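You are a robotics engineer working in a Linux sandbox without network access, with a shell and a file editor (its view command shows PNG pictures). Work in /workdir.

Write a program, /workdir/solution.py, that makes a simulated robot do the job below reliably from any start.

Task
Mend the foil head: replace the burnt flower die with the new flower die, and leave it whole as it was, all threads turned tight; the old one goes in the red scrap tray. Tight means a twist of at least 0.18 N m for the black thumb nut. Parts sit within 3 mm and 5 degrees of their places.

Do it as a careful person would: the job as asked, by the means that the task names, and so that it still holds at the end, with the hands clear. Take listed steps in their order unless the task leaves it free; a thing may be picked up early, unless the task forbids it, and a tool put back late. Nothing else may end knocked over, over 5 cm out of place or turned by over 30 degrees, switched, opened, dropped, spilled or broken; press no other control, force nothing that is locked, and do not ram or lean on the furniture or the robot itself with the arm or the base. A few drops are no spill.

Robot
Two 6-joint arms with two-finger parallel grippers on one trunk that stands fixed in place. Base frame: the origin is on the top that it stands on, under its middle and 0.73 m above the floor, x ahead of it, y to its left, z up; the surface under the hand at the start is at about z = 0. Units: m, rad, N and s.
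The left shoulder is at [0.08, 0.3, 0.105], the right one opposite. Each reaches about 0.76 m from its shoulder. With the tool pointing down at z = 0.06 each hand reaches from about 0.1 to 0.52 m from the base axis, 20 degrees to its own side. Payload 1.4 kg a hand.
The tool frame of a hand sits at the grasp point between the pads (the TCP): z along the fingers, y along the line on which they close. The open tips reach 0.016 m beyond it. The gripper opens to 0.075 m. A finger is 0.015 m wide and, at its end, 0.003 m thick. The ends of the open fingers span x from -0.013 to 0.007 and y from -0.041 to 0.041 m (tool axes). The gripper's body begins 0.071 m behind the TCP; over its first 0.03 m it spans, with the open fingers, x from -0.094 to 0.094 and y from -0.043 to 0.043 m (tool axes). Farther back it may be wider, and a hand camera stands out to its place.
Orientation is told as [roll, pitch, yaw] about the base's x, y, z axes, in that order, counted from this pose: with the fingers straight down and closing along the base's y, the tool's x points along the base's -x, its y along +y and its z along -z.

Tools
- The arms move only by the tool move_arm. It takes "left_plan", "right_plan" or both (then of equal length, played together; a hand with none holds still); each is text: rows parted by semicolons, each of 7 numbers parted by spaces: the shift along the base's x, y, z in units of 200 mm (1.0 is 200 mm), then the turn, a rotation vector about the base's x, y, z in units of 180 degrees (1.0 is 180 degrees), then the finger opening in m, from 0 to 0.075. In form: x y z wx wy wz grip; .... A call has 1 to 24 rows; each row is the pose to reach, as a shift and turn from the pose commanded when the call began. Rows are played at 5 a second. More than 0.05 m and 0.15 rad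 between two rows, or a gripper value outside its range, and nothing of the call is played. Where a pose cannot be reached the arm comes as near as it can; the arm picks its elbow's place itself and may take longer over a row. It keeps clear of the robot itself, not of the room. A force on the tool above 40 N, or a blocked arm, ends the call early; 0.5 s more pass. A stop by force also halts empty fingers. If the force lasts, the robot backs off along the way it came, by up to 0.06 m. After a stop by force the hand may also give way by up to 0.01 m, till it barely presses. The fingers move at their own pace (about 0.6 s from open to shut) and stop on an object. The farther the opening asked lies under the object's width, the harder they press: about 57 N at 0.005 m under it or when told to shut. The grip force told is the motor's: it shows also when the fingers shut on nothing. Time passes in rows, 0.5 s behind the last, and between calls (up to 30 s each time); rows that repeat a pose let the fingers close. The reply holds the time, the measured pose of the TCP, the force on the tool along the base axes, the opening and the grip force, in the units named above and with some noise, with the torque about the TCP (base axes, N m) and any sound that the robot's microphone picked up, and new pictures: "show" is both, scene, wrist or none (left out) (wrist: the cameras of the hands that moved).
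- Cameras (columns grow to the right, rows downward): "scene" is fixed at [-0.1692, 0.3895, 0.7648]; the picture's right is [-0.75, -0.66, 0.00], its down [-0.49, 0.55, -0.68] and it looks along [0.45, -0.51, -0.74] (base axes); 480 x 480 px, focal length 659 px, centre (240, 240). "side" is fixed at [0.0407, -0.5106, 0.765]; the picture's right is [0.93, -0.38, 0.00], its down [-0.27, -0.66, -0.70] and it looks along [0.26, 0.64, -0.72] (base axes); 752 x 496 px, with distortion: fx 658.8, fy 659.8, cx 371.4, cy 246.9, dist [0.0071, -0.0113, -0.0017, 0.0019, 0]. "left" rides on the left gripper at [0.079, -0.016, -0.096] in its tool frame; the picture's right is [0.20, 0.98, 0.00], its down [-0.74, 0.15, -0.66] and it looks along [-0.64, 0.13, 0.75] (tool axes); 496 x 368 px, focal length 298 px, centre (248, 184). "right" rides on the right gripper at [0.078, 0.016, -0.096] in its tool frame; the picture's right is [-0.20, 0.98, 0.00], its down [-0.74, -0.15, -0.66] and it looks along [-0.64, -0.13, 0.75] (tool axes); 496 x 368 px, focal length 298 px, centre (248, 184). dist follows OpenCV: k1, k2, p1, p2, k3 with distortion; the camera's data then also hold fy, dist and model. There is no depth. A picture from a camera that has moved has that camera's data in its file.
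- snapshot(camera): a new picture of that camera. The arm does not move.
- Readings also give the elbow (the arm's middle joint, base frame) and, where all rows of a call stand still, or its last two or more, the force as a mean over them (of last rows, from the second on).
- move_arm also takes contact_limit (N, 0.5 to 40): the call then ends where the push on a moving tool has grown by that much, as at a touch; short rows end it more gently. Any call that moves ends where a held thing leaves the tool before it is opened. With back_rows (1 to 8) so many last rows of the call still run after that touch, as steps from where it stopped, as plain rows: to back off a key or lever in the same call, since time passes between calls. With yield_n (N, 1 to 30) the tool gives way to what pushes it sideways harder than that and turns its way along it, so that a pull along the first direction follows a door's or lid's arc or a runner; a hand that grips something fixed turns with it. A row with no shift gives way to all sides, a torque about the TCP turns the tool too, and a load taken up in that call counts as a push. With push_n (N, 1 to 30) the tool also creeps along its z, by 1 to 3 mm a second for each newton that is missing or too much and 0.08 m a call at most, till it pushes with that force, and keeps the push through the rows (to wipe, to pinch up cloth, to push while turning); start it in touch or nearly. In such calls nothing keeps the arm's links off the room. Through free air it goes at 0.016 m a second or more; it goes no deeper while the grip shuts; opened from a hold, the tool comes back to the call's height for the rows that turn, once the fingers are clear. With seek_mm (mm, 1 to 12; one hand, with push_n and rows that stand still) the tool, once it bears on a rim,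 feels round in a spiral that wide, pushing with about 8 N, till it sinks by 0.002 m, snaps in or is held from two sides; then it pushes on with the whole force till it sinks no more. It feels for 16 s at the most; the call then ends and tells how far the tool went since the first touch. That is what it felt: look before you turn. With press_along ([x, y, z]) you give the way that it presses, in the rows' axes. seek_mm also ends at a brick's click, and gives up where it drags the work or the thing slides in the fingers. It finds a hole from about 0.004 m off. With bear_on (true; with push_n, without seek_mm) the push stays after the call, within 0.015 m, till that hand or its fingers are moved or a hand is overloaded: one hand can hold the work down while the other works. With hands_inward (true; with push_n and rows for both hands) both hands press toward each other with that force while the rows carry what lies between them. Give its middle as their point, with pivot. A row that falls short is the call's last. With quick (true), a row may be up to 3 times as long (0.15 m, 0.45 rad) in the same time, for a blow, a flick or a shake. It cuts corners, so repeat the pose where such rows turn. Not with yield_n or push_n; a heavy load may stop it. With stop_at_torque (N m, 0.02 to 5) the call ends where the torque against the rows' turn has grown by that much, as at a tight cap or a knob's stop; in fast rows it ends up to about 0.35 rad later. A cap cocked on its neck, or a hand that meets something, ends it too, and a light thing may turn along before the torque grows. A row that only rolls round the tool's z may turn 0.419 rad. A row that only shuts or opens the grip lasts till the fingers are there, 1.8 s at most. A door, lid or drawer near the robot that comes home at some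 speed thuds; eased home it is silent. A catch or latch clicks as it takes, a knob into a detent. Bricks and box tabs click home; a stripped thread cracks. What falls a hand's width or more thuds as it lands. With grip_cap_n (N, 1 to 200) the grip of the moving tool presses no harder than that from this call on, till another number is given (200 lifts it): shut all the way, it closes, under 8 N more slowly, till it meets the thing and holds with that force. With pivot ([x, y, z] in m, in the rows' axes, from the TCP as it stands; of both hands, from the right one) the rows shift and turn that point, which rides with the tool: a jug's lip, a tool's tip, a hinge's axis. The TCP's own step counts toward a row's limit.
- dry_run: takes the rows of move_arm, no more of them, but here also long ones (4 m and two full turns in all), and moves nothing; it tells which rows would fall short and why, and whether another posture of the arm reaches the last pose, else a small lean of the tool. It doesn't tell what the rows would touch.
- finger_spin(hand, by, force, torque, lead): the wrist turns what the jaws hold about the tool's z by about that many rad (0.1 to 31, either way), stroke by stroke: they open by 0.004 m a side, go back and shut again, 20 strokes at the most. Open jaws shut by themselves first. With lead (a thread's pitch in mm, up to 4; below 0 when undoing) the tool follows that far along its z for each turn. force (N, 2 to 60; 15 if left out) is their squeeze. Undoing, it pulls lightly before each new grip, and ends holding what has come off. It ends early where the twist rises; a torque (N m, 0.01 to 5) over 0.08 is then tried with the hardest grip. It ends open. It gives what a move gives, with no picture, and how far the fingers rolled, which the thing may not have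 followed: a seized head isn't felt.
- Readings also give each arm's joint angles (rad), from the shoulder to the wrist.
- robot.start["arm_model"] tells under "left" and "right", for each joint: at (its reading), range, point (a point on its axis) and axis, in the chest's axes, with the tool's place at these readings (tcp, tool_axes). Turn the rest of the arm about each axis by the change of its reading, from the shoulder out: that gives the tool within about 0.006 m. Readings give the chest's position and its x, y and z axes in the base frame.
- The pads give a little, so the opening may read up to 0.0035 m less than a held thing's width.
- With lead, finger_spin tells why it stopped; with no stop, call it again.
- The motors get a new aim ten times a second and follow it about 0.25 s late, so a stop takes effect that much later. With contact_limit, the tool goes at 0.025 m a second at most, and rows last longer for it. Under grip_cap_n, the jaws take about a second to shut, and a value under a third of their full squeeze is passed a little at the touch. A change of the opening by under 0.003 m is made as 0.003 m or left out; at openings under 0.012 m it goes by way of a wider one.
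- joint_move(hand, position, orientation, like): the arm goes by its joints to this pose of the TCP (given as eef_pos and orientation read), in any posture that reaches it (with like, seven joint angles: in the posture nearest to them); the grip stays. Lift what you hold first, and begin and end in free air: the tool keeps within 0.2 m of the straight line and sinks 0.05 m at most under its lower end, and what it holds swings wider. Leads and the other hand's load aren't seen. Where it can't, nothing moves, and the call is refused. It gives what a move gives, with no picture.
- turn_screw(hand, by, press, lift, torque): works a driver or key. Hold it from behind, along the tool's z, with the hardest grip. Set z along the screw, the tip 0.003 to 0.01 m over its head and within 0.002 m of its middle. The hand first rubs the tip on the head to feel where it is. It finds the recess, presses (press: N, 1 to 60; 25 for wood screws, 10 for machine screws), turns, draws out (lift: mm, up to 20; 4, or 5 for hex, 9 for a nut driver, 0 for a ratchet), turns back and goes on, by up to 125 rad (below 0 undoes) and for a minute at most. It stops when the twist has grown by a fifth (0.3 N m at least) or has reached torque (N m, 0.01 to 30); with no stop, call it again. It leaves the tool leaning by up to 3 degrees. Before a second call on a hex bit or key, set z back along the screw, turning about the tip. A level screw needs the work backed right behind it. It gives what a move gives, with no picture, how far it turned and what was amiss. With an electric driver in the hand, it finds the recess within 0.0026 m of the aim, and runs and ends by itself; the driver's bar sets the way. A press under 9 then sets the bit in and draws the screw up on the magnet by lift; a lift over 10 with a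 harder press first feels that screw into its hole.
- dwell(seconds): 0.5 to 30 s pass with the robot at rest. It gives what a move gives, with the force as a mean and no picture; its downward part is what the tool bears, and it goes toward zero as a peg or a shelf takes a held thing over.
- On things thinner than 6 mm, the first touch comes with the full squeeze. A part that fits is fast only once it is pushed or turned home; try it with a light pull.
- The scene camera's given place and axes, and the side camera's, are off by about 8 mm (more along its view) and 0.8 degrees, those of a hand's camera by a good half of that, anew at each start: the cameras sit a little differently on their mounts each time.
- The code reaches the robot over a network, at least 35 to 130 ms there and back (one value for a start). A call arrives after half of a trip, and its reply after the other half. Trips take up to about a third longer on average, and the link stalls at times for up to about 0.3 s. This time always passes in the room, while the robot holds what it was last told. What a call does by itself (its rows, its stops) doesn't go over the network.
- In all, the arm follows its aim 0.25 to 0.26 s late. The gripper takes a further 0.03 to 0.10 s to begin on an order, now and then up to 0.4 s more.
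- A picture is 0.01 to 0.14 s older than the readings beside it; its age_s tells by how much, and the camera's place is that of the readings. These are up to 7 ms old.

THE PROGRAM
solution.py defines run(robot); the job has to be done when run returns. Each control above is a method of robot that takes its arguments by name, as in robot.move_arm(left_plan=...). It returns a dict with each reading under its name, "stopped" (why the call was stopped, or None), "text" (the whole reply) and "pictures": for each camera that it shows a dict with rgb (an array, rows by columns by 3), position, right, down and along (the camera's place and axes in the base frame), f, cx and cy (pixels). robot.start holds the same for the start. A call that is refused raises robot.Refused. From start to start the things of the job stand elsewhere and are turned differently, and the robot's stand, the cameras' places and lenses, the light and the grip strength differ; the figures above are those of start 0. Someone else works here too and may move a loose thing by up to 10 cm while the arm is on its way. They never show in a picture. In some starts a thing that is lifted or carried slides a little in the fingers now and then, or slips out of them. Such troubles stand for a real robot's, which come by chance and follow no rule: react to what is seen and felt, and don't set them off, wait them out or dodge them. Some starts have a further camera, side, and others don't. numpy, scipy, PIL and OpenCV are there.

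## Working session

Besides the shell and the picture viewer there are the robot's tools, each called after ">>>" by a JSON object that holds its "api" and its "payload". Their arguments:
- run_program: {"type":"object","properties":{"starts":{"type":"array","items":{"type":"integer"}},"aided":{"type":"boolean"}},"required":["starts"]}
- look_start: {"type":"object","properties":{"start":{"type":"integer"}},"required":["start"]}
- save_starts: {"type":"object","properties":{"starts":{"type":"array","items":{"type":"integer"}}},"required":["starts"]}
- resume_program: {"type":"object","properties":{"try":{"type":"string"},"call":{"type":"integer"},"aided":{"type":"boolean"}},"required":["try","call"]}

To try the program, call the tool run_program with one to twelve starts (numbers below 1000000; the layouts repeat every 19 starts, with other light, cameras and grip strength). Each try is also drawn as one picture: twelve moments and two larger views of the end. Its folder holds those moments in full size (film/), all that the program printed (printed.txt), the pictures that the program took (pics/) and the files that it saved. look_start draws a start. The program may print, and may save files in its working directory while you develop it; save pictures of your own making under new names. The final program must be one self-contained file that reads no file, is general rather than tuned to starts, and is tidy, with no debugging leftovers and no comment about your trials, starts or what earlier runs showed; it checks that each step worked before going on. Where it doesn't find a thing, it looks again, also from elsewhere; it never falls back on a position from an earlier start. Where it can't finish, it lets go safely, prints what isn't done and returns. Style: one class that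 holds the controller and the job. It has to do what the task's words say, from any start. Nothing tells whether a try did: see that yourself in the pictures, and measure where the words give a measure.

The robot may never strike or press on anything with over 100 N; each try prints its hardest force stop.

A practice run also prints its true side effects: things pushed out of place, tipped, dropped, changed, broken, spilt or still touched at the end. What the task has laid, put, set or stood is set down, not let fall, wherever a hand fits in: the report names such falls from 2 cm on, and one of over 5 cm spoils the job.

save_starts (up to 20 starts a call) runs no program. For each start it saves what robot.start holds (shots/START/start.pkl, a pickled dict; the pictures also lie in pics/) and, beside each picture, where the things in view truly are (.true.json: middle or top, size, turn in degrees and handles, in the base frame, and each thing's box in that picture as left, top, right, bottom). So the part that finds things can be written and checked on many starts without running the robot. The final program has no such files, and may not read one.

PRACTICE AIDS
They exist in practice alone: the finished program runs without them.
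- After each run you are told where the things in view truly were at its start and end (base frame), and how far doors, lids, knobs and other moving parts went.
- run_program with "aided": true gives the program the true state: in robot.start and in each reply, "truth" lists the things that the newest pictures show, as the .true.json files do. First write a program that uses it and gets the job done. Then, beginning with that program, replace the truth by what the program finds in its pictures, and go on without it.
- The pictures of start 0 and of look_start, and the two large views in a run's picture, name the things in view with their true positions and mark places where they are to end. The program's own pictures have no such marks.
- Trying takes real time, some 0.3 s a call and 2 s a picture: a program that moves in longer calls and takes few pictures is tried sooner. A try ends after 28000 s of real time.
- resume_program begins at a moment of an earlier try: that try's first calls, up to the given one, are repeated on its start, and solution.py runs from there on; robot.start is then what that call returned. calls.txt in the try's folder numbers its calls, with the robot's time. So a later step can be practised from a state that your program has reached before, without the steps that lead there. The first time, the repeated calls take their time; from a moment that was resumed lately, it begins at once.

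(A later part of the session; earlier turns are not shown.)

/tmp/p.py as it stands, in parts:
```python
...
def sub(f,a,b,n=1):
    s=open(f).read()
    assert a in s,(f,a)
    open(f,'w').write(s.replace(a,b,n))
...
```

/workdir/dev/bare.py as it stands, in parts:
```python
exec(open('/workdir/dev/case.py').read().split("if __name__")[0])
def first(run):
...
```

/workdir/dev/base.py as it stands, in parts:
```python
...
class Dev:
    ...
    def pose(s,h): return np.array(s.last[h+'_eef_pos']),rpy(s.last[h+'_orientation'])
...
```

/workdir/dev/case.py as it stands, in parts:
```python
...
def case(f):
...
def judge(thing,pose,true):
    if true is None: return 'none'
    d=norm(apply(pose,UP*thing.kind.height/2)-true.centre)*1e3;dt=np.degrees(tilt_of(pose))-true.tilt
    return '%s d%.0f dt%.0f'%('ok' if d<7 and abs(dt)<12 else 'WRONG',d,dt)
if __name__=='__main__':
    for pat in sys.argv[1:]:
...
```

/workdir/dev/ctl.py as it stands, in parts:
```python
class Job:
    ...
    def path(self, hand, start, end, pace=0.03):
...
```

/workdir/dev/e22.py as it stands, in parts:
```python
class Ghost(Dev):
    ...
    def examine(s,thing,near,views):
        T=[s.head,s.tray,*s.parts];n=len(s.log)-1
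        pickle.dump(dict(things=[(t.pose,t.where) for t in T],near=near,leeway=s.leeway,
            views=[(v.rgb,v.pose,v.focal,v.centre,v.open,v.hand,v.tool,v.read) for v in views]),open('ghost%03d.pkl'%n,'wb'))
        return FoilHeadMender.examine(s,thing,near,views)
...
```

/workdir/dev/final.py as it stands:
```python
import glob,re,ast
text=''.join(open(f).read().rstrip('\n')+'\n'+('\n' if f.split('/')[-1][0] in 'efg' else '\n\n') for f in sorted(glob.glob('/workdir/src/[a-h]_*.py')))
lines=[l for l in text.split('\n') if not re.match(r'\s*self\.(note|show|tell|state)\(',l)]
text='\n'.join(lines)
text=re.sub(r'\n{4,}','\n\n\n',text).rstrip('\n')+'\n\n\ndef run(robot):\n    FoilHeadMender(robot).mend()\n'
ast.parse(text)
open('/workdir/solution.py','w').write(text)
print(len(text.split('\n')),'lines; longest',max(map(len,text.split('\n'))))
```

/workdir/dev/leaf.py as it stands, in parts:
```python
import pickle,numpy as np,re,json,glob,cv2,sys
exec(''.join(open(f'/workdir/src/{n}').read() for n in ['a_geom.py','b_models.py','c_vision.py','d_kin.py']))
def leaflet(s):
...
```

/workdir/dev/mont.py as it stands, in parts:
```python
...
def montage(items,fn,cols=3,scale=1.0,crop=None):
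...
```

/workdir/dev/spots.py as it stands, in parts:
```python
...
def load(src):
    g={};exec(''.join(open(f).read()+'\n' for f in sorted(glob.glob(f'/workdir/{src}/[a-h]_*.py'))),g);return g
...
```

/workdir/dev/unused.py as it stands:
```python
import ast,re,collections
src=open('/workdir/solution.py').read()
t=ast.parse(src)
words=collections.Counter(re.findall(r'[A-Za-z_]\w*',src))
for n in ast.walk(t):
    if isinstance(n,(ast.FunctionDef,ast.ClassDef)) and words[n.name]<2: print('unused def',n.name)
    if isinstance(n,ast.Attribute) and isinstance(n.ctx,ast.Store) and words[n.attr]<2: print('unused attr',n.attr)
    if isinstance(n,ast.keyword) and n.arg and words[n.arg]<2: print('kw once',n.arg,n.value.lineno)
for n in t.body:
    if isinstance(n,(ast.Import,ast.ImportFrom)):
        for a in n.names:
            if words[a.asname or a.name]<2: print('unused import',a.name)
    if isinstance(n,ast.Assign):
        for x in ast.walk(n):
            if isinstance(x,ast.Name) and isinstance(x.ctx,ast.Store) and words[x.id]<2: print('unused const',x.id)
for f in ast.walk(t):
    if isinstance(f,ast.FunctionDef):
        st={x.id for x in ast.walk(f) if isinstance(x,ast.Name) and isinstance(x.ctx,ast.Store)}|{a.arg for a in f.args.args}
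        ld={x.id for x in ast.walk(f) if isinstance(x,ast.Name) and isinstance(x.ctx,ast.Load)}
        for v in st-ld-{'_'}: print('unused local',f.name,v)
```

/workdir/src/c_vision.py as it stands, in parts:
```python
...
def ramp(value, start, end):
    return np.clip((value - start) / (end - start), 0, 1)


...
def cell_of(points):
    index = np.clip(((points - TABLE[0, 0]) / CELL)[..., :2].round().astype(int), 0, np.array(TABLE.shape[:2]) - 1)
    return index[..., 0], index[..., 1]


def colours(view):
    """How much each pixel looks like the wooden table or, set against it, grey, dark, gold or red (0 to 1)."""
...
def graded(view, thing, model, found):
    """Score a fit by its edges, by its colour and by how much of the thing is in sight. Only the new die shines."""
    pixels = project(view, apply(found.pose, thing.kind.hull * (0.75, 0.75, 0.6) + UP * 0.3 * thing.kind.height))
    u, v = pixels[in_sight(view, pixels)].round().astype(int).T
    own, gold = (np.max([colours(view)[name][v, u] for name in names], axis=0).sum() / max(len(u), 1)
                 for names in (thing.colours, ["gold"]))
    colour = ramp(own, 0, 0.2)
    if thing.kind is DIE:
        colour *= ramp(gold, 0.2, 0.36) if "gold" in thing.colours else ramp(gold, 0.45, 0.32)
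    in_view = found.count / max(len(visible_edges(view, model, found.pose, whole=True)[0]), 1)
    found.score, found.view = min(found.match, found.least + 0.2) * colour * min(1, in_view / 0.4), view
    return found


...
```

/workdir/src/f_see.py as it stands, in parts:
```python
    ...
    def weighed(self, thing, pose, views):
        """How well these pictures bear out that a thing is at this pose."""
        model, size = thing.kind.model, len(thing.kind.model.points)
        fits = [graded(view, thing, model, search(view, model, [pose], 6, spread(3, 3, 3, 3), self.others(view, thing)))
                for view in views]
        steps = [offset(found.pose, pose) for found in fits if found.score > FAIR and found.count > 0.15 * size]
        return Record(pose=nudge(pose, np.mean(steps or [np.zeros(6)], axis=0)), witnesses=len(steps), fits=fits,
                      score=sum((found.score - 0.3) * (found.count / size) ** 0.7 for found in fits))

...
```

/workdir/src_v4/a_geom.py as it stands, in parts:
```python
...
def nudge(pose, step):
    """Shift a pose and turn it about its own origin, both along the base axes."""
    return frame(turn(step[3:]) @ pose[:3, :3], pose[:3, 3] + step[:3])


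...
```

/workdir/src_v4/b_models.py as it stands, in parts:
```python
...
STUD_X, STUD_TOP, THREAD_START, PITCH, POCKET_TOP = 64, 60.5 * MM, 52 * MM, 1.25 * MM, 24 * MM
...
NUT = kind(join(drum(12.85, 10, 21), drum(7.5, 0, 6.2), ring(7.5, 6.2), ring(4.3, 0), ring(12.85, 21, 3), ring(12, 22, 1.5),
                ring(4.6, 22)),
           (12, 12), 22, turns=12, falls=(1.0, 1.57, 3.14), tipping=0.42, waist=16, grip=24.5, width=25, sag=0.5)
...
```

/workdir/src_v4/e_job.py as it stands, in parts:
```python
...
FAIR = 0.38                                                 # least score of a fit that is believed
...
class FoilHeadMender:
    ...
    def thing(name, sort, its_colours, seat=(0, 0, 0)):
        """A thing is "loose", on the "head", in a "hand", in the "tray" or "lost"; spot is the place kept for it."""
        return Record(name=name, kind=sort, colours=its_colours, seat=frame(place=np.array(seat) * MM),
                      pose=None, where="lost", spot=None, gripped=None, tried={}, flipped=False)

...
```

>>> {"api": "run_program", "payload": {"starts": [170,150,93,80], "aided": true}}

```text
start 170: the program ran to its end; ended at 733 s after 186 calls; force stops 0; side effects: none; picture: runs/050_start170/film.png
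truly, at the start (base frame, m): new flower die middle [0.33, -0.122, 0.016], turned 37.0 degrees; black die frame middle [0.26, 0.02, 0.029], turned -90.0 degrees; silver foil guide middle [0.26, 0.02, 0.04], turned -90.0 degrees; black thumb nut middle [0.26, 0.084, 0.055], turned -90.0 degrees; black thumb nut middle [0.26, -0.044, 0.055], turned -90.0 degrees; burnt flower die middle [0.26, 0.02, 0.032], turned -90.0 degrees; scrap top [0.133, 0.163, 0.004], turned -122.0 degrees; white mouth seal middle [0.3, -0.545, 0.006], turned 90.0 degrees; foil head leaflet middle [0.504, -0.093, 0.133], turned -98.0 degrees; orange shoulder ring middle [0.205, -0.565, 0.007], turned 90.0 degrees; red scrap tray middle [0.133, 0.163, 0.015], turned -122.0 degrees; silvered glass liner middle [0.315, -0.64, 0.078], turned 90.0 degrees; black liner cushion middle [0.205, -0.655, 0.01], turned 90.0 degrees
truly, at the end (base frame, m): new flower die middle [0.33, -0.122, 0.016], turned 37.0 degrees; black die frame middle [0.26, 0.02, 0.029], turned -90.0 degrees; silver foil guide middle [0.26, 0.02, 0.04], turned -90.0 degrees; black thumb nut middle [0.26, 0.084, 0.055], turned -90.0 degrees; black thumb nut middle [0.26, -0.044, 0.055], turned -90.0 degrees; burnt flower die middle [0.26, 0.02, 0.032], turned -90.0 degrees; scrap top [0.133, 0.163, 0.004], turned -122.0 degrees; red scrap tray middle [0.133, 0.163, 0.015], turned -122.0 degrees; white mouth seal middle [0.3, -0.545, 0.006], turned 90.0 degrees; orange shoulder ring middle [0.205, -0.565, 0.007], turned 90.0 degrees; foil head leaflet middle [0.504, -0.093, 0.133], turned -98.0 degrees; silvered glass liner middle [0.315, -0.64, 0.078], turned 90.0 degrees; black liner cushion middle [0.205, -0.655,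 0.01], turned 90.0 degrees
none(78) none(76)

start 150: the program ran to its end; ended at 679 s after 181 calls; force stops 0; side effects: none; picture: runs/050_start150/film.png
truly, at the start (base frame, m): new flower die middle [0.198, -0.213, 0.016], turned -85.0 degrees; black die frame middle [0.26, -0.03, 0.029], turned -90.0 degrees; silver foil guide middle [0.26, -0.03, 0.04], turned -90.0 degrees; black thumb nut middle [0.26, 0.034, 0.055], turned -90.0 degrees; black thumb nut middle [0.26, -0.094, 0.055], turned -90.0 degrees; burnt flower die middle [0.26, -0.03, 0.032], turned -90.0 degrees; scrap top [0.269, 0.221, 0.004], turned -85.0 degrees; red scrap tray middle [0.269, 0.221, 0.015], turned -85.0 degrees; white mouth seal middle [0.3, -0.595, 0.006], turned 90.0 degrees; foil head leaflet middle [0.489, -0.03, 0.133], turned -105.0 degrees; orange shoulder ring middle [0.205, -0.615, 0.007], turned 90.0 degrees; silvered glass liner middle [0.315, -0.69, 0.078], turned 90.0 degrees
truly, at the end (base frame, m): new flower die middle [0.198, -0.213, 0.016], turned -85.0 degrees; black die frame middle [0.26, -0.03, 0.029], turned -90.0 degrees; silver foil guide middle [0.26, -0.03, 0.04], turned -90.0 degrees; black thumb nut middle [0.26, 0.034, 0.055], turned -90.0 degrees; black thumb nut middle [0.26, -0.094, 0.055], turned -90.0 degrees; burnt flower die middle [0.26, -0.03, 0.032], turned -90.0 degrees; scrap top [0.269, 0.221, 0.004], turned -85.0 degrees; red scrap tray middle [0.269, 0.221, 0.015], turned -85.0 degrees; white mouth seal middle [0.3, -0.595, 0.006], turned 90.0 degrees; orange shoulder ring middle [0.205, -0.615, 0.007], turned 90.0 degrees; foil head leaflet middle [0.489, -0.03, 0.133], turned -105.0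 degrees; silvered glass liner middle [0.315, -0.69, 0.078], turned 90.0 degrees; black liner cushion middle [0.205, -0.705, 0.01], turned 90.0 degrees
none(76) FALSE [ 244. -600.   12.]

start 93: the program ran to its end; ended at 704 s after 183 calls; force stops 0; side effects: none; picture: runs/050_start93/film.png
truly, at the start (base frame, m): new flower die middle [0.198, -0.213, 0.016], turned -85.0 degrees; black die frame middle [0.26, -0.03, 0.029], turned -90.0 degrees; silver foil guide middle [0.26, -0.03, 0.04], turned -90.0 degrees; black thumb nut middle [0.26, 0.034, 0.055], turned -90.0 degrees; black thumb nut middle [0.26, -0.094, 0.055], turned -90.0 degrees; burnt flower die middle [0.26, -0.03, 0.032], turned -90.0 degrees; scrap top [0.269, 0.221, 0.004], turned -85.0 degrees; red scrap tray middle [0.269, 0.221, 0.015], turned -85.0 degrees; white mouth seal middle [0.3, -0.595, 0.006], turned 90.0 degrees; foil head leaflet middle [0.489, -0.03, 0.133], turned -105.0 degrees; orange shoulder ring middle [0.205, -0.615, 0.007], turned 90.0 degrees; silvered glass liner middle [0.315, -0.69, 0.078], turned 90.0 degrees
truly, at the end (base frame, m): new flower die middle [0.198, -0.213, 0.016], turned -85.0 degrees; black die frame middle [0.26, -0.03, 0.029], turned -90.0 degrees; silver foil guide middle [0.26, -0.03, 0.04], turned -90.0 degrees; black thumb nut middle [0.26, 0.034, 0.055], turned -90.0 degrees; black thumb nut middle [0.26, -0.094, 0.055], turned -90.0 degrees; burnt flower die middle [0.26, -0.03, 0.032], turned -90.0 degrees; scrap top [0.269, 0.221, 0.004], turned -85.0 degrees; red scrap tray middle [0.269, 0.221, 0.015], turned -85.0 degrees; white mouth seal middle [0.3, -0.595, 0.006], turned 90.0 degrees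; orange shoulder ring middle [0.205, -0.615, 0.007], turned 90.0 degrees; foil head leaflet middle [0.489, -0.03, 0.133], turned -105.0 degrees; silvered glass liner middle [0.315, -0.69, 0.078], turned 90.0 degrees; black liner cushion middle [0.205, -0.705, 0.01], turned 90.0 degrees
none(76) none(75)

start 80: the program ran to its end; ended at 719 s after 195 calls; force stops 0; side effects: none; picture: runs/050_start80/film.png
truly, at the start (base frame, m): new flower die middle [0.121, -0.015, 0.016], turned -20.0 degrees; black die frame middle [0.31, 0.22, 0.029], turned -90.0 degrees; silver foil guide middle [0.31, 0.22, 0.04], turned -90.0 degrees; black thumb nut middle [0.31, 0.284, 0.055], turned -90.0 degrees; black thumb nut middle [0.31, 0.156, 0.055], turned -90.0 degrees; burnt flower die middle [0.31, 0.22, 0.032], turned -90.0 degrees; scrap top [0.222, 0.396, 0.004], turned -114.0 degrees; white mouth seal middle [0.35, -0.345, 0.006], turned 90.0 degrees; silvered glass liner middle [0.365, -0.44, 0.078], turned 90.0 degrees; foil head leaflet middle [0.534, 0.117, 0.133], turned -95.0 degrees; red scrap tray middle [0.222, 0.396, 0.015], turned -114.0 degrees
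truly, at the end (base frame, m): new flower die middle [0.121, -0.015, 0.016], turned -20.0 degrees; black die frame middle [0.31, 0.22, 0.029], turned -90.0 degrees; silver foil guide middle [0.31, 0.22, 0.04], turned -90.0 degrees; black thumb nut middle [0.31, 0.284, 0.055], turned -90.0 degrees; black thumb nut middle [0.31, 0.156, 0.055], turned -90.0 degrees; burnt flower die middle [0.31, 0.22, 0.032], turned -90.0 degrees; scrap top [0.222, 0.396, 0.004], turned -114.0 degrees; orange shoulder ring middle [0.255, -0.365, 0.007], turned 90.0 degrees; red scrap tray middle [0.222, 0.396, 0.015], turned -114.0 degrees; white mouth seal middle [0.35, -0.345, 0.006], turned 90.0 degrees; silvered glass liner middle [0.365, -0.44, 0.078], turned 90.0 degrees; black liner cushion middle [0.255, -0.455, 0.01], turned 90.0 degrees; flask foot middle [0.3, -0.57, 0.016], turned -90.0 degrees; foil head leaflet middle [0.534, 0.117, 0.133], turned -95.0 degrees
FALSE [105. -11.  23.] FALSE [100.   4.  15.]
```

```bash
cd /workdir && cp dev/final_v3.py solution.py; for r in 170 150 93 80; do echo "== $r"; grep -h "examined" runs/050_start$r/notes.txt | awk '{$2=$3=$4=$5=$6="";print}' | tr -s ' ' | tr '\n' '|' | cut -c1-1200; echo; done; grep -n "examined" src/*.py; ls runs/050_start150 runs/050_start80 | tr '\n' ' '
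```

```text
== 170
75 0.00384 1 [249.1 -75.4 65.2] 97.1|95 0.214 1 [447.0 -316.2 10.2] 71.1|101 0.199 1 [317.7 -148.0 9.5] 98.2|108 0.0602 1 [196.0 627.0 11.9] 88.3|115 0.0603 1 [328.2 -168.5 23.8] 172|151 0.251 1 [258.4 -0.6 65.1] 92.9|

== 150
36 0.16 1 [320.9 166.5 8.3] 49.9|66 0.249 2 [444.9 -156.4 9.6] 59.5|84 0.0614 1 [242.9 -58.9 55.4] 64.4|98 0.056 1 [170.5 -211.4 22.4] 173|112 0.0929 1 [179.2 -234.4 7.0] 58.2|142 0.0751 1 [249.7 -33.9 59.0] 68.9|148 0.0314 1 [241.9 165.0 6.3] 58.9|155 0.415 3 [245.2 -606.3 6.9] 12.1|161 0.499 3 [243.9 -600.3 12.0] 13.1|167 0.479 3 [244.2 -604.5 9.5] 12.8|174 0.187 2 [322.0 158.8 2.9] 1.77|180 0.0491 1 [330.9 162.7 22.0] 174|

== 93
36 0.12 1 [324.5 168.9 4.6] 55.7|66 0.14 1 [163.6 -230.9 18.5] 91.6|79 0.11 1 [321.8 163.7 10.7] 47.1|93 0.109 1 [243.6 258.6 12.2] 52.7|105 0.114 1 [328.3 174.8 13.4] 93.9|162 0.15 1 [322.8 165.7 6.4] 51.9|168 0.0786 1 [314.8 162.7 14.1] 88.9|181 0.0241 1 [256.8 190.2 15.6] 101|

== 80
36 0.167 1 [224.1 349.4 4.2] 69.7|66 0.284 2 [110.4 -6.1 52.9] 102|72 0.227 2 [107.9 3.3 5.8] 65.9|87 0.386 2 [104.9 -11.4 23.2] 17.9|103 0.229 1 [-6.0 297.1 12.5] 89.5|123 0.262 2 [323.8 -527.2 6.7] 57.2|129 0.0258 1 [374.8 -396.3 10.6] 88.7|159 0.28 2 [108.1 5.1 5.5] 61.5|165 0.358 2 [100.0 4.0 14.9] 58.5|181 0.0213 1 [425.9 -54.0 11.5] 86|187 0.34 2 [348.4 -334.6 10.5] 48.8|194 0.244 2 [356.0 -393.1 9.8] 88.5|

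src/f_see.py:265:            self.note("examined", thing.name, len(guesses), len(poses), best.score, best.witnesses, best.pose[:3, 3] / MM, np.degrees(tilt_of(best.pose)))
runs/050_start150: calls.txt film film.png ghost036.pkl ghost066.pkl ghost072.pkl ghost078.pkl ghost084.pkl ghost091.pkl ghost098.pkl ghost105.pkl ghost112.pkl ghost142.pkl ghost148.pkl ghost155.pkl ghost161.pkl ghost167.pkl ghost174.pkl ghost180.pkl leeway.npy log.pkl notes.txt pics printed.txt solution.py v036.jpg v036b.jpg v036c.jpg v036d.jpg v036e.jpg v036f.jpg v066.jpg v066b.jpg v066c.jpg v066d.jpg v066e.jpg v066f.jpg v072.jpg v072b.jpg v072c.jpg v072d.jpg v072e.jpg v072f.jpg v078.jpg v078b.jpg v078c.jpg v078d.jpg v078e.jpg v078f.jpg v084.jpg v084b.jpg v084c.jpg v084d.jpg v084e.jpg v084f.jpg v091.jpg v091b.jpg v091c.jpg v091d.jpg v091e.jpg v091f.jpg v098.jpg v098b.jpg v098c.jpg v098d.jpg v098e.jpg v098f.jpg v105.jpg v105b.jpg v105c.jpg v105d.jpg v105e.jpg v105f.jpg v112.jpg v112b.jpg v112c.jpg v112d.jpg v112e.jpg v112f.jpg v142.jpg v142b.jpg v142c.jpg v142d.jpg v142e.jpg v142f.jpg v148.jpg v148b.jpg v148c.jpg v148d.jpg v148e.jpg v148f.jpg v155.jpg v155b.jpg v155c.jpg v155d.jpg v155e.jpg v155f.jpg v161.jpg v161b.jpg v161c.jpg v161d.jpg v161e.jpg v161f.jpg v167.jpg v167b.jpg v167c.jpg v167d.jpg v167e.jpg v167f.jpg v174.jpg v174b.jpg v174c.jpg v174d.jpg v174e.jpg v174f.jpg v180.jpg v180b.jpg v180c.jpg v180d.jpg v180e.jpg v180f.jpg views.pkl  runs/050_start80: calls.txt film film.png ghost036.pkl ghost066.pkl ghost072.pkl ghost080.pkl ghost087.pkl ghost095.pkl ghost103.pkl ghost116.pkl ghost123.pkl ghost129.pkl ghost159.pkl ghost165.pkl ghost173.pkl ghost181.pkl ghost187.pkl ghost194.pkl leeway.npy log.pkl notes.txt pics printed.txt solution.py v036.jpg v036b.jpg v036c.jpg v036d.jpg v036e.jpg v036f.jpg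 v066.jpg v066b.jpg v066c.jpg v066d.jpg v066e.jpg v066f.jpg v072.jpg v072b.jpg v072c.jpg v072d.jpg v072e.jpg v072f.jpg v080.jpg v080b.jpg v080c.jpg v080d.jpg v080e.jpg v080f.jpg v087.jpg v087b.jpg v087c.jpg v087d.jpg v087e.jpg v087f.jpg v095.jpg v095b.jpg v095c.jpg v095d.jpg v095e.jpg v095f.jpg v103.jpg v103b.jpg v103c.jpg v103d.jpg v103e.jpg v103f.jpg v116.jpg v116b.jpg v116c.jpg v116d.jpg v116e.jpg v116f.jpg v123.jpg v123b.jpg v123c.jpg v123d.jpg v123e.jpg v123f.jpg v129.jpg v129b.jpg v129c.jpg v129d.jpg v129e.jpg v129f.jpg v159.jpg v159b.jpg v159c.jpg v159d.jpg v159e.jpg v159f.jpg v165.jpg v165b.jpg v165c.jpg v165d.jpg v165e.jpg v165f.jpg v173.jpg v173b.jpg v173c.jpg v173d.jpg v173e.jpg v173f.jpg v181.jpg v181b.jpg v181c.jpg v181d.jpg v181e.jpg v181f.jpg v187.jpg v187b.jpg v187c.jpg v187d.jpg v187e.jpg v187f.jpg v194.jpg v194b.jpg v194c.jpg v194d.jpg v194e.jpg v194f.jpg views.pkl 
```

```bash
cd /workdir && cat > dev/nutcases.py <<'E'
src=open('/workdir/dev/case.py').read();exec(src[:src.rindex('if __name')])
import random
fs=sorted(glob.glob('/workdir/runs/*/case*.pkl'));part=int(sys.argv[1]);out=[]
for f in fs[part::2]:
    c=pickle.load(open(f,'rb'))
    if c['which']<6: continue
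    try: s,thing,near,vs,true=case(f)
    except Exception as e: continue
    b=s.examine(thing,near,vs)
    if b.score>0.2: out.append(dict(f=f,score=b.score,wit=b.witnesses,pose=b.pose,judge=judge(thing,b.pose,true),leeway=s.leeway[cell_of(b.pose[:3,3])],
        fits=[(x.score,x.match,x.least,x.count,x.pose) for x in b.fits],poses=[v.pose for v in vs]))
pickle.dump(out,open(f'/tmp/nut{part}.pkl','wb'))
E
python3 - <<'E'
import glob,pickle,collections
c=collections.Counter(pickle.load(open(f,'rb'))['which'] for f in glob.glob('/workdir/runs/*/case*.pkl'));print(c)
E
export OMP_NUM_THREADS=1 OPENBLAS_NUM_THREADS=1; (timeout 560 python3 dev/nutcases.py 0 & timeout 560 python3 dev/nutcases.py 1; wait); ls -la /tmp/nut?.pkl
```

```text
Counter({6: 455, 2: 192, 5: 86, 4: 9, 7: 6})ls: cannot access '/tmp/nut?.pkl': No such file or directory
```

```bash
cd /workdir && export OMP_NUM_THREADS=1 OPENBLAS_NUM_THREADS=1; python3 - <<'E'
import sys; sys.path.insert(0,'dev')
from mont import montage
from PIL import Image
it=[(f'{r} {n}',Image.open(f'runs/050_start{r}/v{n}.jpg')) for r,ns in ((150,['161','161b','161c']),(80,['087','087b','087c']),(80,['187','187b','187c'])) for n in ns]
montage(it,'/tmp/m.png',3,.6)
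E
(nohup python3 dev/nutcases.py 0 >/tmp/n0.log 2>&1 &) ; (nohup python3 dev/nutcases.py 1 >/tmp/n1.log 2>&1 &); sed -n 255,270p src/f_see.py
```

```text
            fits += self.candidates(view, thing, near, 0.2)
            if apart(near, self.seat_of(thing)) < 0.05:
                fits += self.on_seat(view, thing)
            for some in filter(None, (guesses[0::3], guesses[1::3], guesses[2::3])):
                found = search(view, model, some, 10, spread(8, 8, 10, 8), self.others(view, thing), tries=6)
                fits.append(polish(view, model, found, spread(8, 8, 10, 8), self.others(view, thing)))
        poses = [found.pose for found in fits if found.match > FAIR and self.possible(thing, found.pose)]
        best = best_of(self.weighed(thing, pose, views) for pose in poses)
        if best.score > 0:
            best = best_of([best, self.weighed(thing, best.pose, views)])
            self.note("examined", thing.name, len(guesses), len(poses), best.score, best.witnesses, best.pose[:3, 3] / MM, np.degrees(tilt_of(best.pose)))
        self.show(views[0], [(model, best.pose)] if best.score > 0 else [])
        self.show(views[1], [(model, best.pose)] if best.score > 0 else [])
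        self.show(views[2], [(model, best.pose)] if best.score > 0 else [])
        return best
```

View /tmp/m.png

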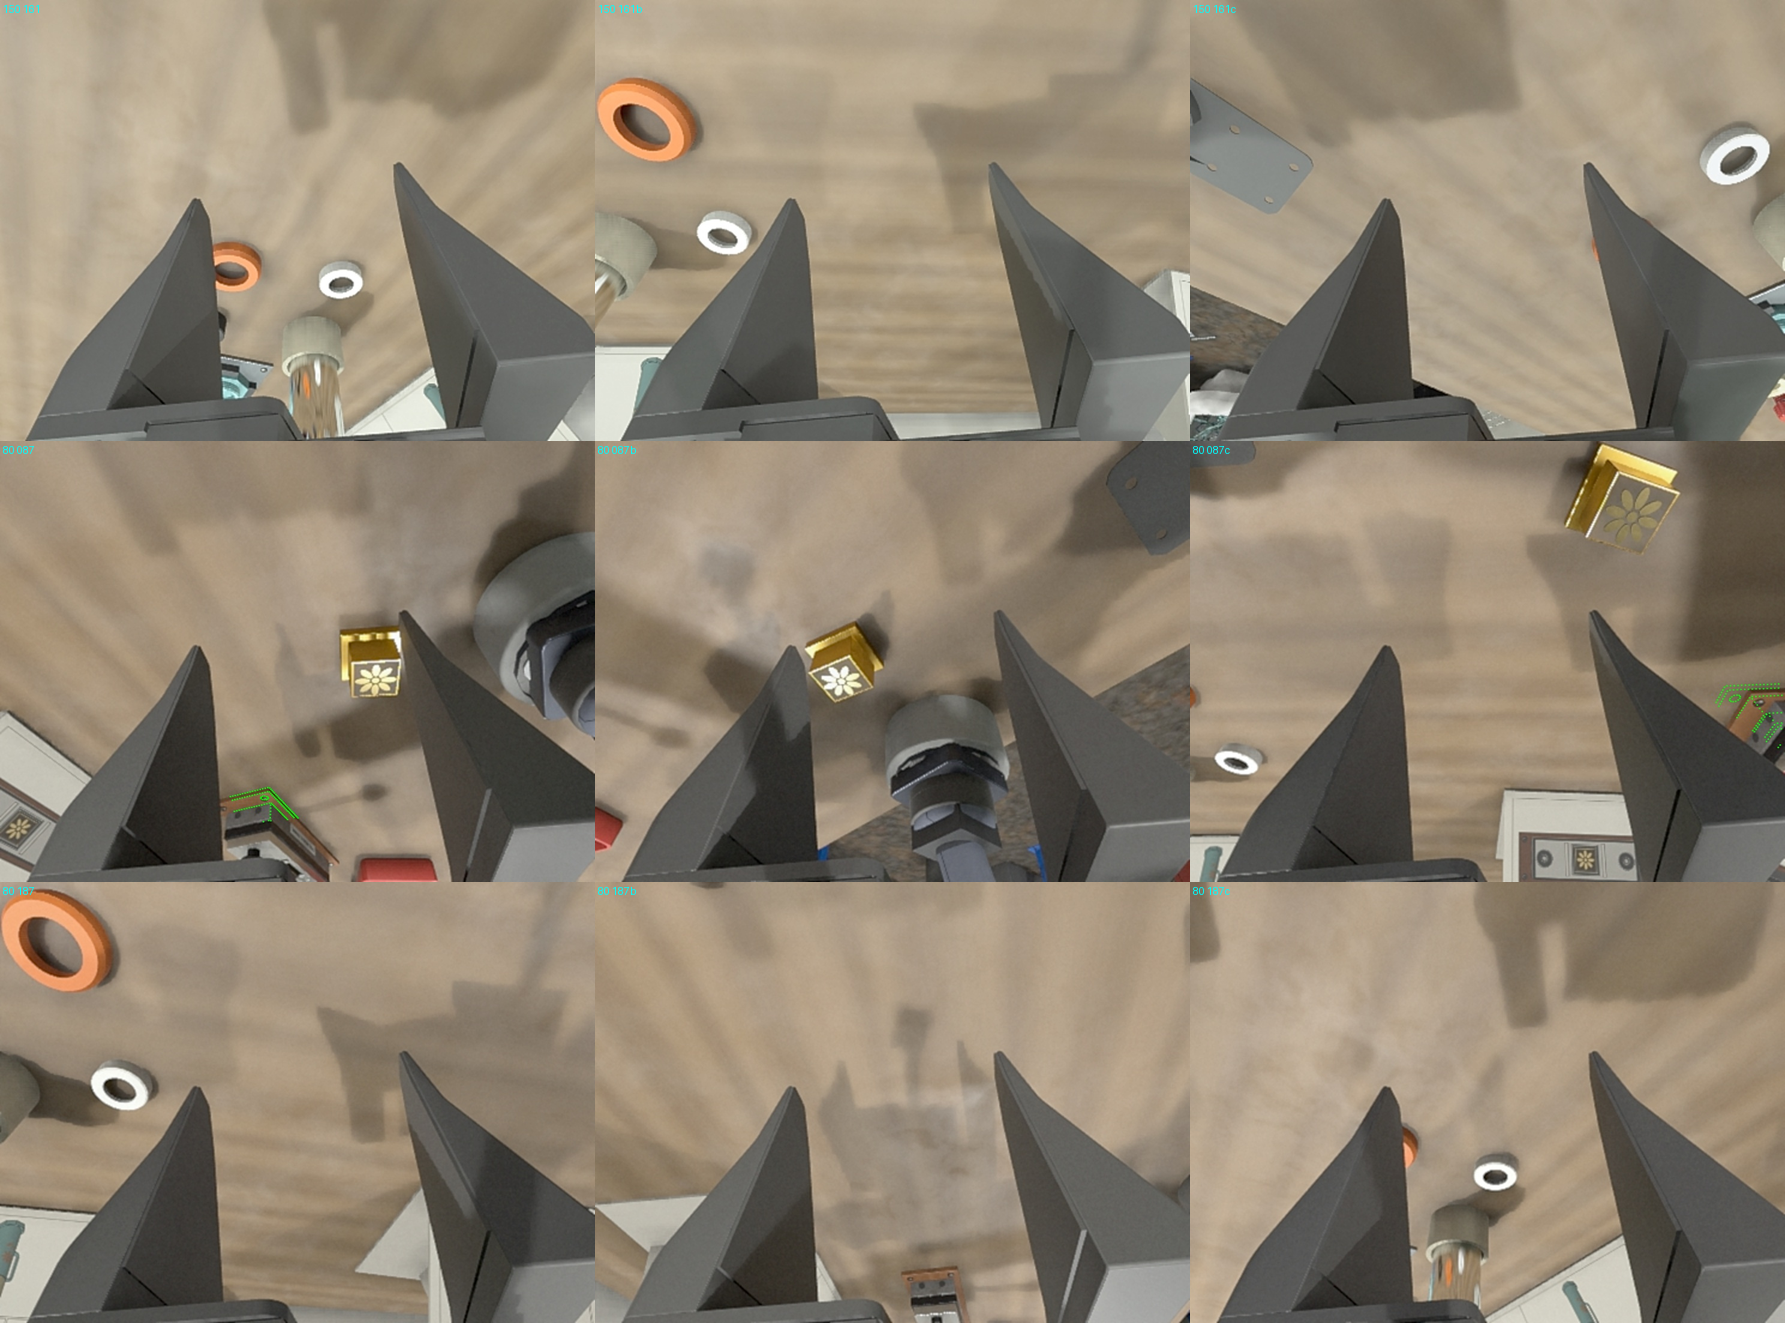

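```bash
cd /workdir && for i in $(seq 56); do [ -f /tmp/nut0.pkl -a -f /tmp/nut1.pkl ] && break; sleep 10; done; ls -la /tmp/nut?.pkl; cat /tmp/n0.log /tmp/n1.log | tail -5; pgrep -af nutcases
```

```text
(no output)
```

```bash
cd /workdir && for i in $(seq 56); do [ -f /tmp/nut0.pkl -a -f /tmp/nut1.pkl ] && break; sleep 10; done; ls -la /tmp/nut?.pkl; cat /tmp/n0.log /tmp/n1.log | tail -5; pgrep -af nutcases | cut -c1-10
```

```text
16734 /nix
16736 /nix
ls: cannot access '/tmp/nut?.pkl': No such file or directory
```

```bash
cd /workdir && for i in $(seq 57); do [ -f /tmp/nut0.pkl -a -f /tmp/nut1.pkl ] && break; sleep 10; done; ls -la /tmp/nut?.pkl; pgrep -af nutcases | cut -c1-10; top -bn1 | head -12 | tail -6
```

```text
16734 /nix
16736 /nix
  PID USER      PR  NI    VIRT    RES    SHR S  %CPU  %MEM     TIME+ COMMAND
16734 agent     20   0  493128 186072  53664 R 100.0   4.6  28:26.71 python3.13
16736 agent     20   0  492268 185280  53720 R  99.2   4.5  28:24.84 python3.13
   15 root      20   0       0      0      0 I   5.0   0.0   0:04.10 rcu_preem+
    1 root      10 -10   67480  14652  10076 S   0.0   0.4   3:48.70 process_a+
    2 root      20   0       0      0      0 S   0.0   0.0   0:00.01 kthreaddls: cannot access '/tmp/nut?.pkl': No such file or directory
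```

```bash
cd /workdir && python3 dev/nutcol.py && python3 - <<'E'
src=open('/workdir/dev/nutcol.py').read();exec(src[:src.index('rows=[]')])
import collections
print(collections.Counter((r['judge'].split()[0],r['score']>.55,r['score']>.3) for r in R))
for f in ['150/ghost161','150/ghost155','80/ghost087','80/ghost165','80/ghost187','80/ghost123','150/ghost066']:
    c=pickle.load(open(f'/workdir/runs/050_start{f}.pkl','rb'));s=Off(Record(start=START));s.notes=[]
    for t,(p,w) in zip([s.head,s.tray,*s.parts],c['things']): t.pose,t.where=p,w
    s.leeway=c['leeway'];vs=V(c);g=s.thing('ghost',NUT,["grey","dark"],(STUD_X,0,44))
    b=s.examine(g,c['near'],vs)
    print(f,'%.2f'%b.score,[(round(x.score,2),*np.round(stats(x.view,x.pose) or [9],2).tolist()) for x in b.fits])
E
```

```text
ok 411
[[ 0.23 -1.45  0.    0.38  0.    0.  ]
 [ 0.4  -1.38  0.25  0.4   0.    0.  ]
 [ 0.48 -1.19  0.34  0.47  0.    0.  ]
 [ 0.74 -1.    0.61  0.63  0.    0.  ]
 [ 1.04 -0.87  0.77  0.72  0.    0.02]
 [ 1.19 -0.63  0.86  0.88  0.    0.07]
 [ 1.28 -0.08  0.95  0.99  0.    0.46]
 [ 1.3   0.23  0.99  1.    0.03  0.56]
 [ 1.34  0.33  1.    1.    0.11  0.76]]
WRONG 224
[[ 0.2  -1.57  0.    0.    0.    0.  ]
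 [ 0.21 -1.32  0.    0.    0.    0.  ]
 [ 0.23 -1.11  0.    0.11  0.    0.  ]
 [ 0.45 -0.92  0.53  0.61  0.    0.01]
 [ 0.83 -0.81  0.69  0.72  0.    0.04]
 [ 1.15 -0.59  0.76  0.78  0.    0.08]
 [ 1.18  0.36  0.93  0.97  0.    0.79]
 [ 1.28  0.45  0.95  1.    0.    0.99]
 [ 1.28  0.61  1.    1.    0.91  1.  ]]
none 24
[[ 0.28 -1.34  0.21  0.    0.    0.  ]
 [ 0.3  -1.32  0.24  0.    0.    0.  ]
 [ 0.37 -1.27  0.32  0.    0.    0.  ]
 [ 1.08 -1.06  0.65  0.55  0.    0.  ]
 [ 1.21 -0.95  0.81  0.62  0.    0.  ]
 [ 1.28 -0.67  0.87  0.65  0.    0.06]
 [ 1.31 -0.07  0.97  0.68  0.92  0.44]
 [ 1.31  0.04  0.99  0.7   0.98  0.51]
 [ 1.31  0.07  1.    0.71  0.99  0.52]]
ok scores 143 [0.23 0.37 0.42 0.5  0.71 1.01]
Counter({('ok', np.True_, np.True_): 122, ('WRONG', np.True_, np.True_): 61, ('WRONG', np.False_, np.False_): 28, ('ok', np.False_, np.True_): 19, ('WRONG', np.False_, np.True_): 17, ('none', np.True_, np.True_): 7, ('ok', np.False_, np.False_): 2, ('none', np.False_, np.False_): 1, ('none', np.False_, np.True_): 1})
150/ghost161 0.50 [(np.float64(0.57), 0.1899999976158142, 0.14000000059604645, 0.8399999737739563, 0.0, 0.7099999785423279), (np.float64(0.55), 0.23999999463558197, 0.07999999821186066, 0.8199999928474426, 0.0, 0.699999988079071), (np.float64(0.43), 0.23000000417232513, 0.20999999344348907, 0.7400000095367432, 0.0, 0.6399999856948853)]
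150/ghost155 0.41 [(np.float64(0.55), 0.1599999964237213, 0.18000000715255737, 0.8399999737739563, 0.0, 0.6000000238418579), (np.float64(0.48), 0.3499999940395355, 0.15000000596046448, 0.7200000286102295, 0.0, 0.7400000095367432), (np.float64(0.4), 0.20000000298023224, 0.2199999988079071, 0.7599999904632568, 0.0, 0.6399999856948853)]
80/ghost087 0.14 [(np.float64(0.43), 0.07999999821186066, 0.029999999329447746, 0.20999999344348907, 0.15000000596046448, 0.6000000238418579), (np.float64(0.61), 0.029999999329447746, 0.0, 0.17000000178813934, 0.019999999552965164, 0.6700000166893005), (np.float64(0.02), -0.25, 0.0, 0.009999999776482582, 0.18000000715255737, 0.05999999865889549)]
80/ghost165 0.41 [(np.float64(0.56), 0.2800000011920929, 0.0, 0.41999998688697815, 0.0, 0.9100000262260437), (np.float64(0.82), 0.3700000047683716, 0.0, 0.25, 0.1599999964237213, 0.9399999976158142), (np.float64(0.21), -0.30000001192092896, 0.10000000149011612, 0.0, 0.23000000417232513, 0.23000000417232513)]
80/ghost187 0.34 [(np.float64(0.55), 0.5699999928474426, 0.14000000059604645, 0.7900000214576721, 0.0, 0.6299999952316284), (np.float32(0.0), 9), (np.float64(0.5), 0.10999999940395355, 0.1899999976158142, 0.9200000166893005, 0.0, 0.6299999952316284)]
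80/ghost123 0.26 [(np.float64(0.41), 0.27000001072883606, 0.05000000074505806, 0.9399999976158142, 0.0, 0.8999999761581421), (np.float32(0.0), 9), (np.float64(0.47), 0.15000000596046448, 0.029999999329447746, 0.9399999976158142, 0.0, 0.7699999809265137)]
150/ghost066 0.25 [(np.float64(0.5), -0.46000000834465027, 0.23000000417232513, 0.6399999856948853, 0.009999999776482582, 0.11999999731779099), (np.float32(0.0), 9), (np.float64(0.4), -0.09000000357627869, 0.27000001072883606, 1.0, 0.0, 0.3100000023841858)]
```

```bash
cd /workdir && python3 - <<'E'
import pickle,collections,numpy as np
rows=pickle.load(open('/tmp/rows.pkl','rb'));R={r['f'][14:]:r for i in (0,1) for r in pickle.load(open(f'/tmp/nut{i}.pkl','rb'))}
m=collections.defaultdict(float)
for j,f,sc,light,dark,*_ in rows: m[f]=max(m[f],dark)
for j in ('ok','WRONG','none'):
    X=sorted((d,f) for f,d in m.items() if R[f]['judge'].startswith(j))
    print(j,len(X),[('%.2f'%d,'%.2f'%R[f]['score'],R[f]['judge'].split(' ',1)[-1]) for d,f in X[:(26 if j=='WRONG' else 6)]])
print([R[f]['judge'][6:] for f in R if R[f]['judge'].startswith('WRONG') and R[f]['score']>.55])
E
```

```text
ok 142 [('0.38', '0.80', 'd6 dt2'), ('0.40', '1.01', 'd4 dt1'), ('0.55', '1.30', 'd4 dt0'), ('0.64', '1.20', 'd5 dt-2'), ('0.65', '0.75', 'd2 dt1'), ('0.65', '1.17', 'd4 dt-1')]
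WRONG 106 [('0.00', '0.35', 'd441 dt14'), ('0.00', '0.21', 'd493 dt-10'), ('0.00', '0.21', 'd492 dt-9'), ('0.00', '0.41', 'd506 dt5'), ('0.00', '0.27', 'd506 dt-3'), ('0.00', '0.28', 'd513 dt-3'), ('0.00', '0.41', 'd516 dt5'), ('0.00', '0.47', 'd520 dt4'), ('0.00', '0.30', 'd523 dt-5'), ('0.09', '0.47', 'd183 dt-74'), ('0.10', '0.26', 'd174 dt3'), ('0.13', '0.35', 'd186 dt-75'), ('0.14', '0.44', 'd186 dt-74'), ('0.15', '0.36', 'd186 dt-80'), ('0.16', '0.35', 'd188 dt-74'), ('0.19', '0.25', 'd364 dt-17'), ('0.19', '0.33', 'd177 dt85'), ('0.21', '0.48', 'd184 dt-76'), ('0.22', '0.38', 'd185 dt-73'), ('0.24', '0.30', 'd168 dt-31'), ('0.27', '0.26', 'd364 dt-16'), ('0.27', '0.25', 'd365 dt-16'), ('0.36', '0.23', 'd328 dt72'), ('0.38', '0.20', 'd504 dt-14'), ('0.40', '0.28', 'd522 dt-1'), ('0.43', '0.21', 'd275 dt10')]
none 9 [('0.21', '0.28', 'none'), ('0.75', '0.37', 'none'), ('0.82', '1.10', 'none'), ('0.86', '1.30', 'none'), ('0.87', '1.15', 'none'), ('0.88', '1.27', 'none')]
['d10 dt1', 'd11 dt0', 'd10 dt-2', 'd10 dt-1', 'd10 dt-0', 'd9 dt-2', 'd9 dt-1', 'd9 dt-1', 'd9 dt-1', 'd10 dt-1', 'd9 dt-1', 'd11 dt3', 'd11 dt3', 'd10 dt2', 'd10 dt4', 'd7 dt-2', 'd8 dt-1', 'd9 dt-0', 'd9 dt-1', 'd9 dt-0', 'd9 dt-0', 'd9 dt-0', 'd9 dt-0', 'd9 dt-0', 'd9 dt-2', 'd10 dt-1', 'd10 dt-0', 'd10 dt-0', 'd10 dt-0', 'd9 dt-0', 'd10 dt-0', 'd7 dt1', 'd8 dt-1', 'd10 dt1', 'd13 dt1', 'd21 dt-1', 'd10 dt-1', 'd9 dt-1', 'd10 dt-1', 'd10 dt-1', 'd9 dt-1', 'd10 dt-1', 'd9 dt-1', 'd11 dt-2', 'd13 dt0', 'd13 dt0', 'd9 dt-1', 'd9 dt-1', 'd9 dt-0', 'd9 dt-0', 'd9 dt-1', 'd9 dt-1', 'd9 dt-0', 'd9 dt-0', 'd10 dt-1', 'd10 dt-1', 'd10 dt-1', 'd9 dt-1', 'd9 dt-0', 'd10 dt-0', 'd9 dt-0']
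```

```bash
cd /workdir/src && python3 - <<'E'
import sys; sys.path.insert(0,'../dev')
from p import *
sub('c_vision.py','''    own, gold = (np.max([colours(view)[name][v, u] for name in names], axis=0).sum() / max(len(u), 1)
                 for names in (thing.colours, ["gold"]))''','''    own, gold, found.dark = (np.max([colours(view)[name][v, u] for name in names], axis=0).sum() / max(len(u), 1)
                             for names in (thing.colours, ["gold"], ["dark"]))''')
sub('f_see.py','''        """How well these pictures bear out that a thing is at this pose."""''','''        """How well these pictures bear out that a thing is at this pose. A nut may glare, but not in all of them."""''')
sub('f_see.py','''        return Record(pose=nudge(pose, np.mean(steps or [np.zeros(6)], axis=0)), witnesses=len(steps), fits=fits,
                      score=sum(''','''        black = ramp(max(found.dark * (found.score > FAIR) for found in fits), 0.25, 0.37) if thing.kind is NUT else 1
        return Record(pose=nudge(pose, np.mean(steps or [np.zeros(6)], axis=0)), witnesses=len(steps), fits=fits,
                      score=black * sum(''')
E
cd .. && cat > dev/ghosts.py <<'E'
src=open('/workdir/dev/nutcol.py').read();exec(src[:src.index('rows=[]')])
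for f in sorted(glob.glob('/workdir/runs/050*/ghost*.pkl'))[int(sys.argv[1])::2]:
    c=pickle.load(open(f,'rb'));s=Off(Record(start=START));s.notes=[]
    for t,(p,w) in zip([s.head,s.tray,*s.parts],c['things']): t.pose,t.where=p,w
    s.leeway=c['leeway'];vs=V(c);g=s.thing('ghost',NUT,["grey","dark"],(STUD_X,0,44))
    b=s.examine(g,c['near'],vs)
    print('%s %.2f/%d'%(f[23:-4].replace('ghost',''),b.score,b.witnesses) if b.score>.12 else '-',end=' ',flush=True)
E
export OMP_NUM_THREADS=1 OPENBLAS_NUM_THREADS=1; (timeout 570 python3 dev/ghosts.py 0 >/tmp/g0 2>&1 & timeout 570 python3 dev/ghosts.py 1 >/tmp/g1 2>&1; wait); cat /tmp/g0; echo; cat /tmp/g1; ls runs/050*/ghost* | wc -l
```

```text
150/036 0.16/1 - - - - - - 150/174 0.19/2 - - - 170/101 0.16/1 - 170/151 0.15/1 - - 80/036 0.16/1 80/072 0.23/2 - 80/103 0.23/1 - - - - - - - - - - 93/162 0.15/1 - 
- - - - - - - - - - 170/095 0.21/1 - - - - - 80/066 0.35/3 - - - - - - 80/194 0.24/2 - 93/079 0.16/2 - - - - - - 64
```

```bash
cd /workdir && python3 dev/final.py && python3 dev/unused.py; cp solution.py dev/final_v4.py; diff dev/final_v3.py solution.py; pgrep -af python | grep dev/ ; free -m | head -2
```

```text
1799 lines; longest 125
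unused def run
unused def __init__
kw once default 544
kw once dtype 425
kw once repeat 619
kw once initial 854
kw once stop_at_torque 1658
477a478,482
> def closed(cells):
>     """These cells with the narrow gaps between them filled."""
>     return cv2.morphologyEx(cells.astype(np.uint8), cv2.MORPH_CLOSE, np.ones((3, 3)))
> 
> 
528,529c533,534
<     own, gold = (np.max([colours(view)[name][v, u] for name in names], axis=0).sum() / max(len(u), 1)
<                  for names in (thing.colours, ["gold"]))
---
>     own, gold, found.dark = (np.max([colours(view)[name][v, u] for name in names], axis=0).sum() / max(len(u), 1)
>                              for names in (thing.colours, ["gold"], ["dark"]))
1004,1006c1009,1021
<         wood = [cv2.erode(from_above(view, colours(view)["wood"]), np.ones((5, 5))) for view in views]
<         clear = (np.max(wood, axis=0) > 0.5) | (self.ground(TABLE, 0.035) > 0)
<         clear = cv2.morphologyEx(clear.astype(np.uint8), cv2.MORPH_CLOSE, np.ones((3, 3)))
---
>         self.map_table(views)
> 
>     def map_table(self, views):
>         """Note how far each cell is from things that are not the job's.
> 
>         The table is bare where some picture shows wood, unless the hands, which see it closer, all gainsay that."""
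>         wood = [from_above(view, colours(view)["wood"]) for view in views]
>         close = [view for view in views if view.hand]
>         for view, thing in itertools.product(close, self.placed()):
>             cover(view, apply(thing.pose, thing.kind.hull * (1.25, 1.25, 1.1)))
>         agreed = closed(abs(np.max([from_above(view, colours(view)["wood"], unseen=-1) for view in close], axis=0)) > 0.3)
>         bare = np.max([cv2.erode(share * agreed, np.ones((5, 5))) for share in wood], axis=0) > 0.5
>         clear = closed(bare | (self.ground(TABLE, 0.035) > 0))
1142c1157
<         """How well these pictures bear out that a thing is at this pose."""
---
>         """How well these pictures bear out that a thing is at this pose. A nut may glare, but not in all of them."""
1146a1162
>         black = ramp(max(found.dark * (found.score > FAIR) for found in fits), 0.25, 0.37) if thing.kind is NUT else 1
1148c1164
<                       score=sum((found.score - 0.3) * (found.count / size) ** 0.7 for found in fits))
---
>                       score=black * sum((found.score - 0.3) * (found.count / size) ** 0.7 for found in fits))
               total        used        free      shared  buff/cache   available
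Mem:            3984         407        3216          13         625        3576
```

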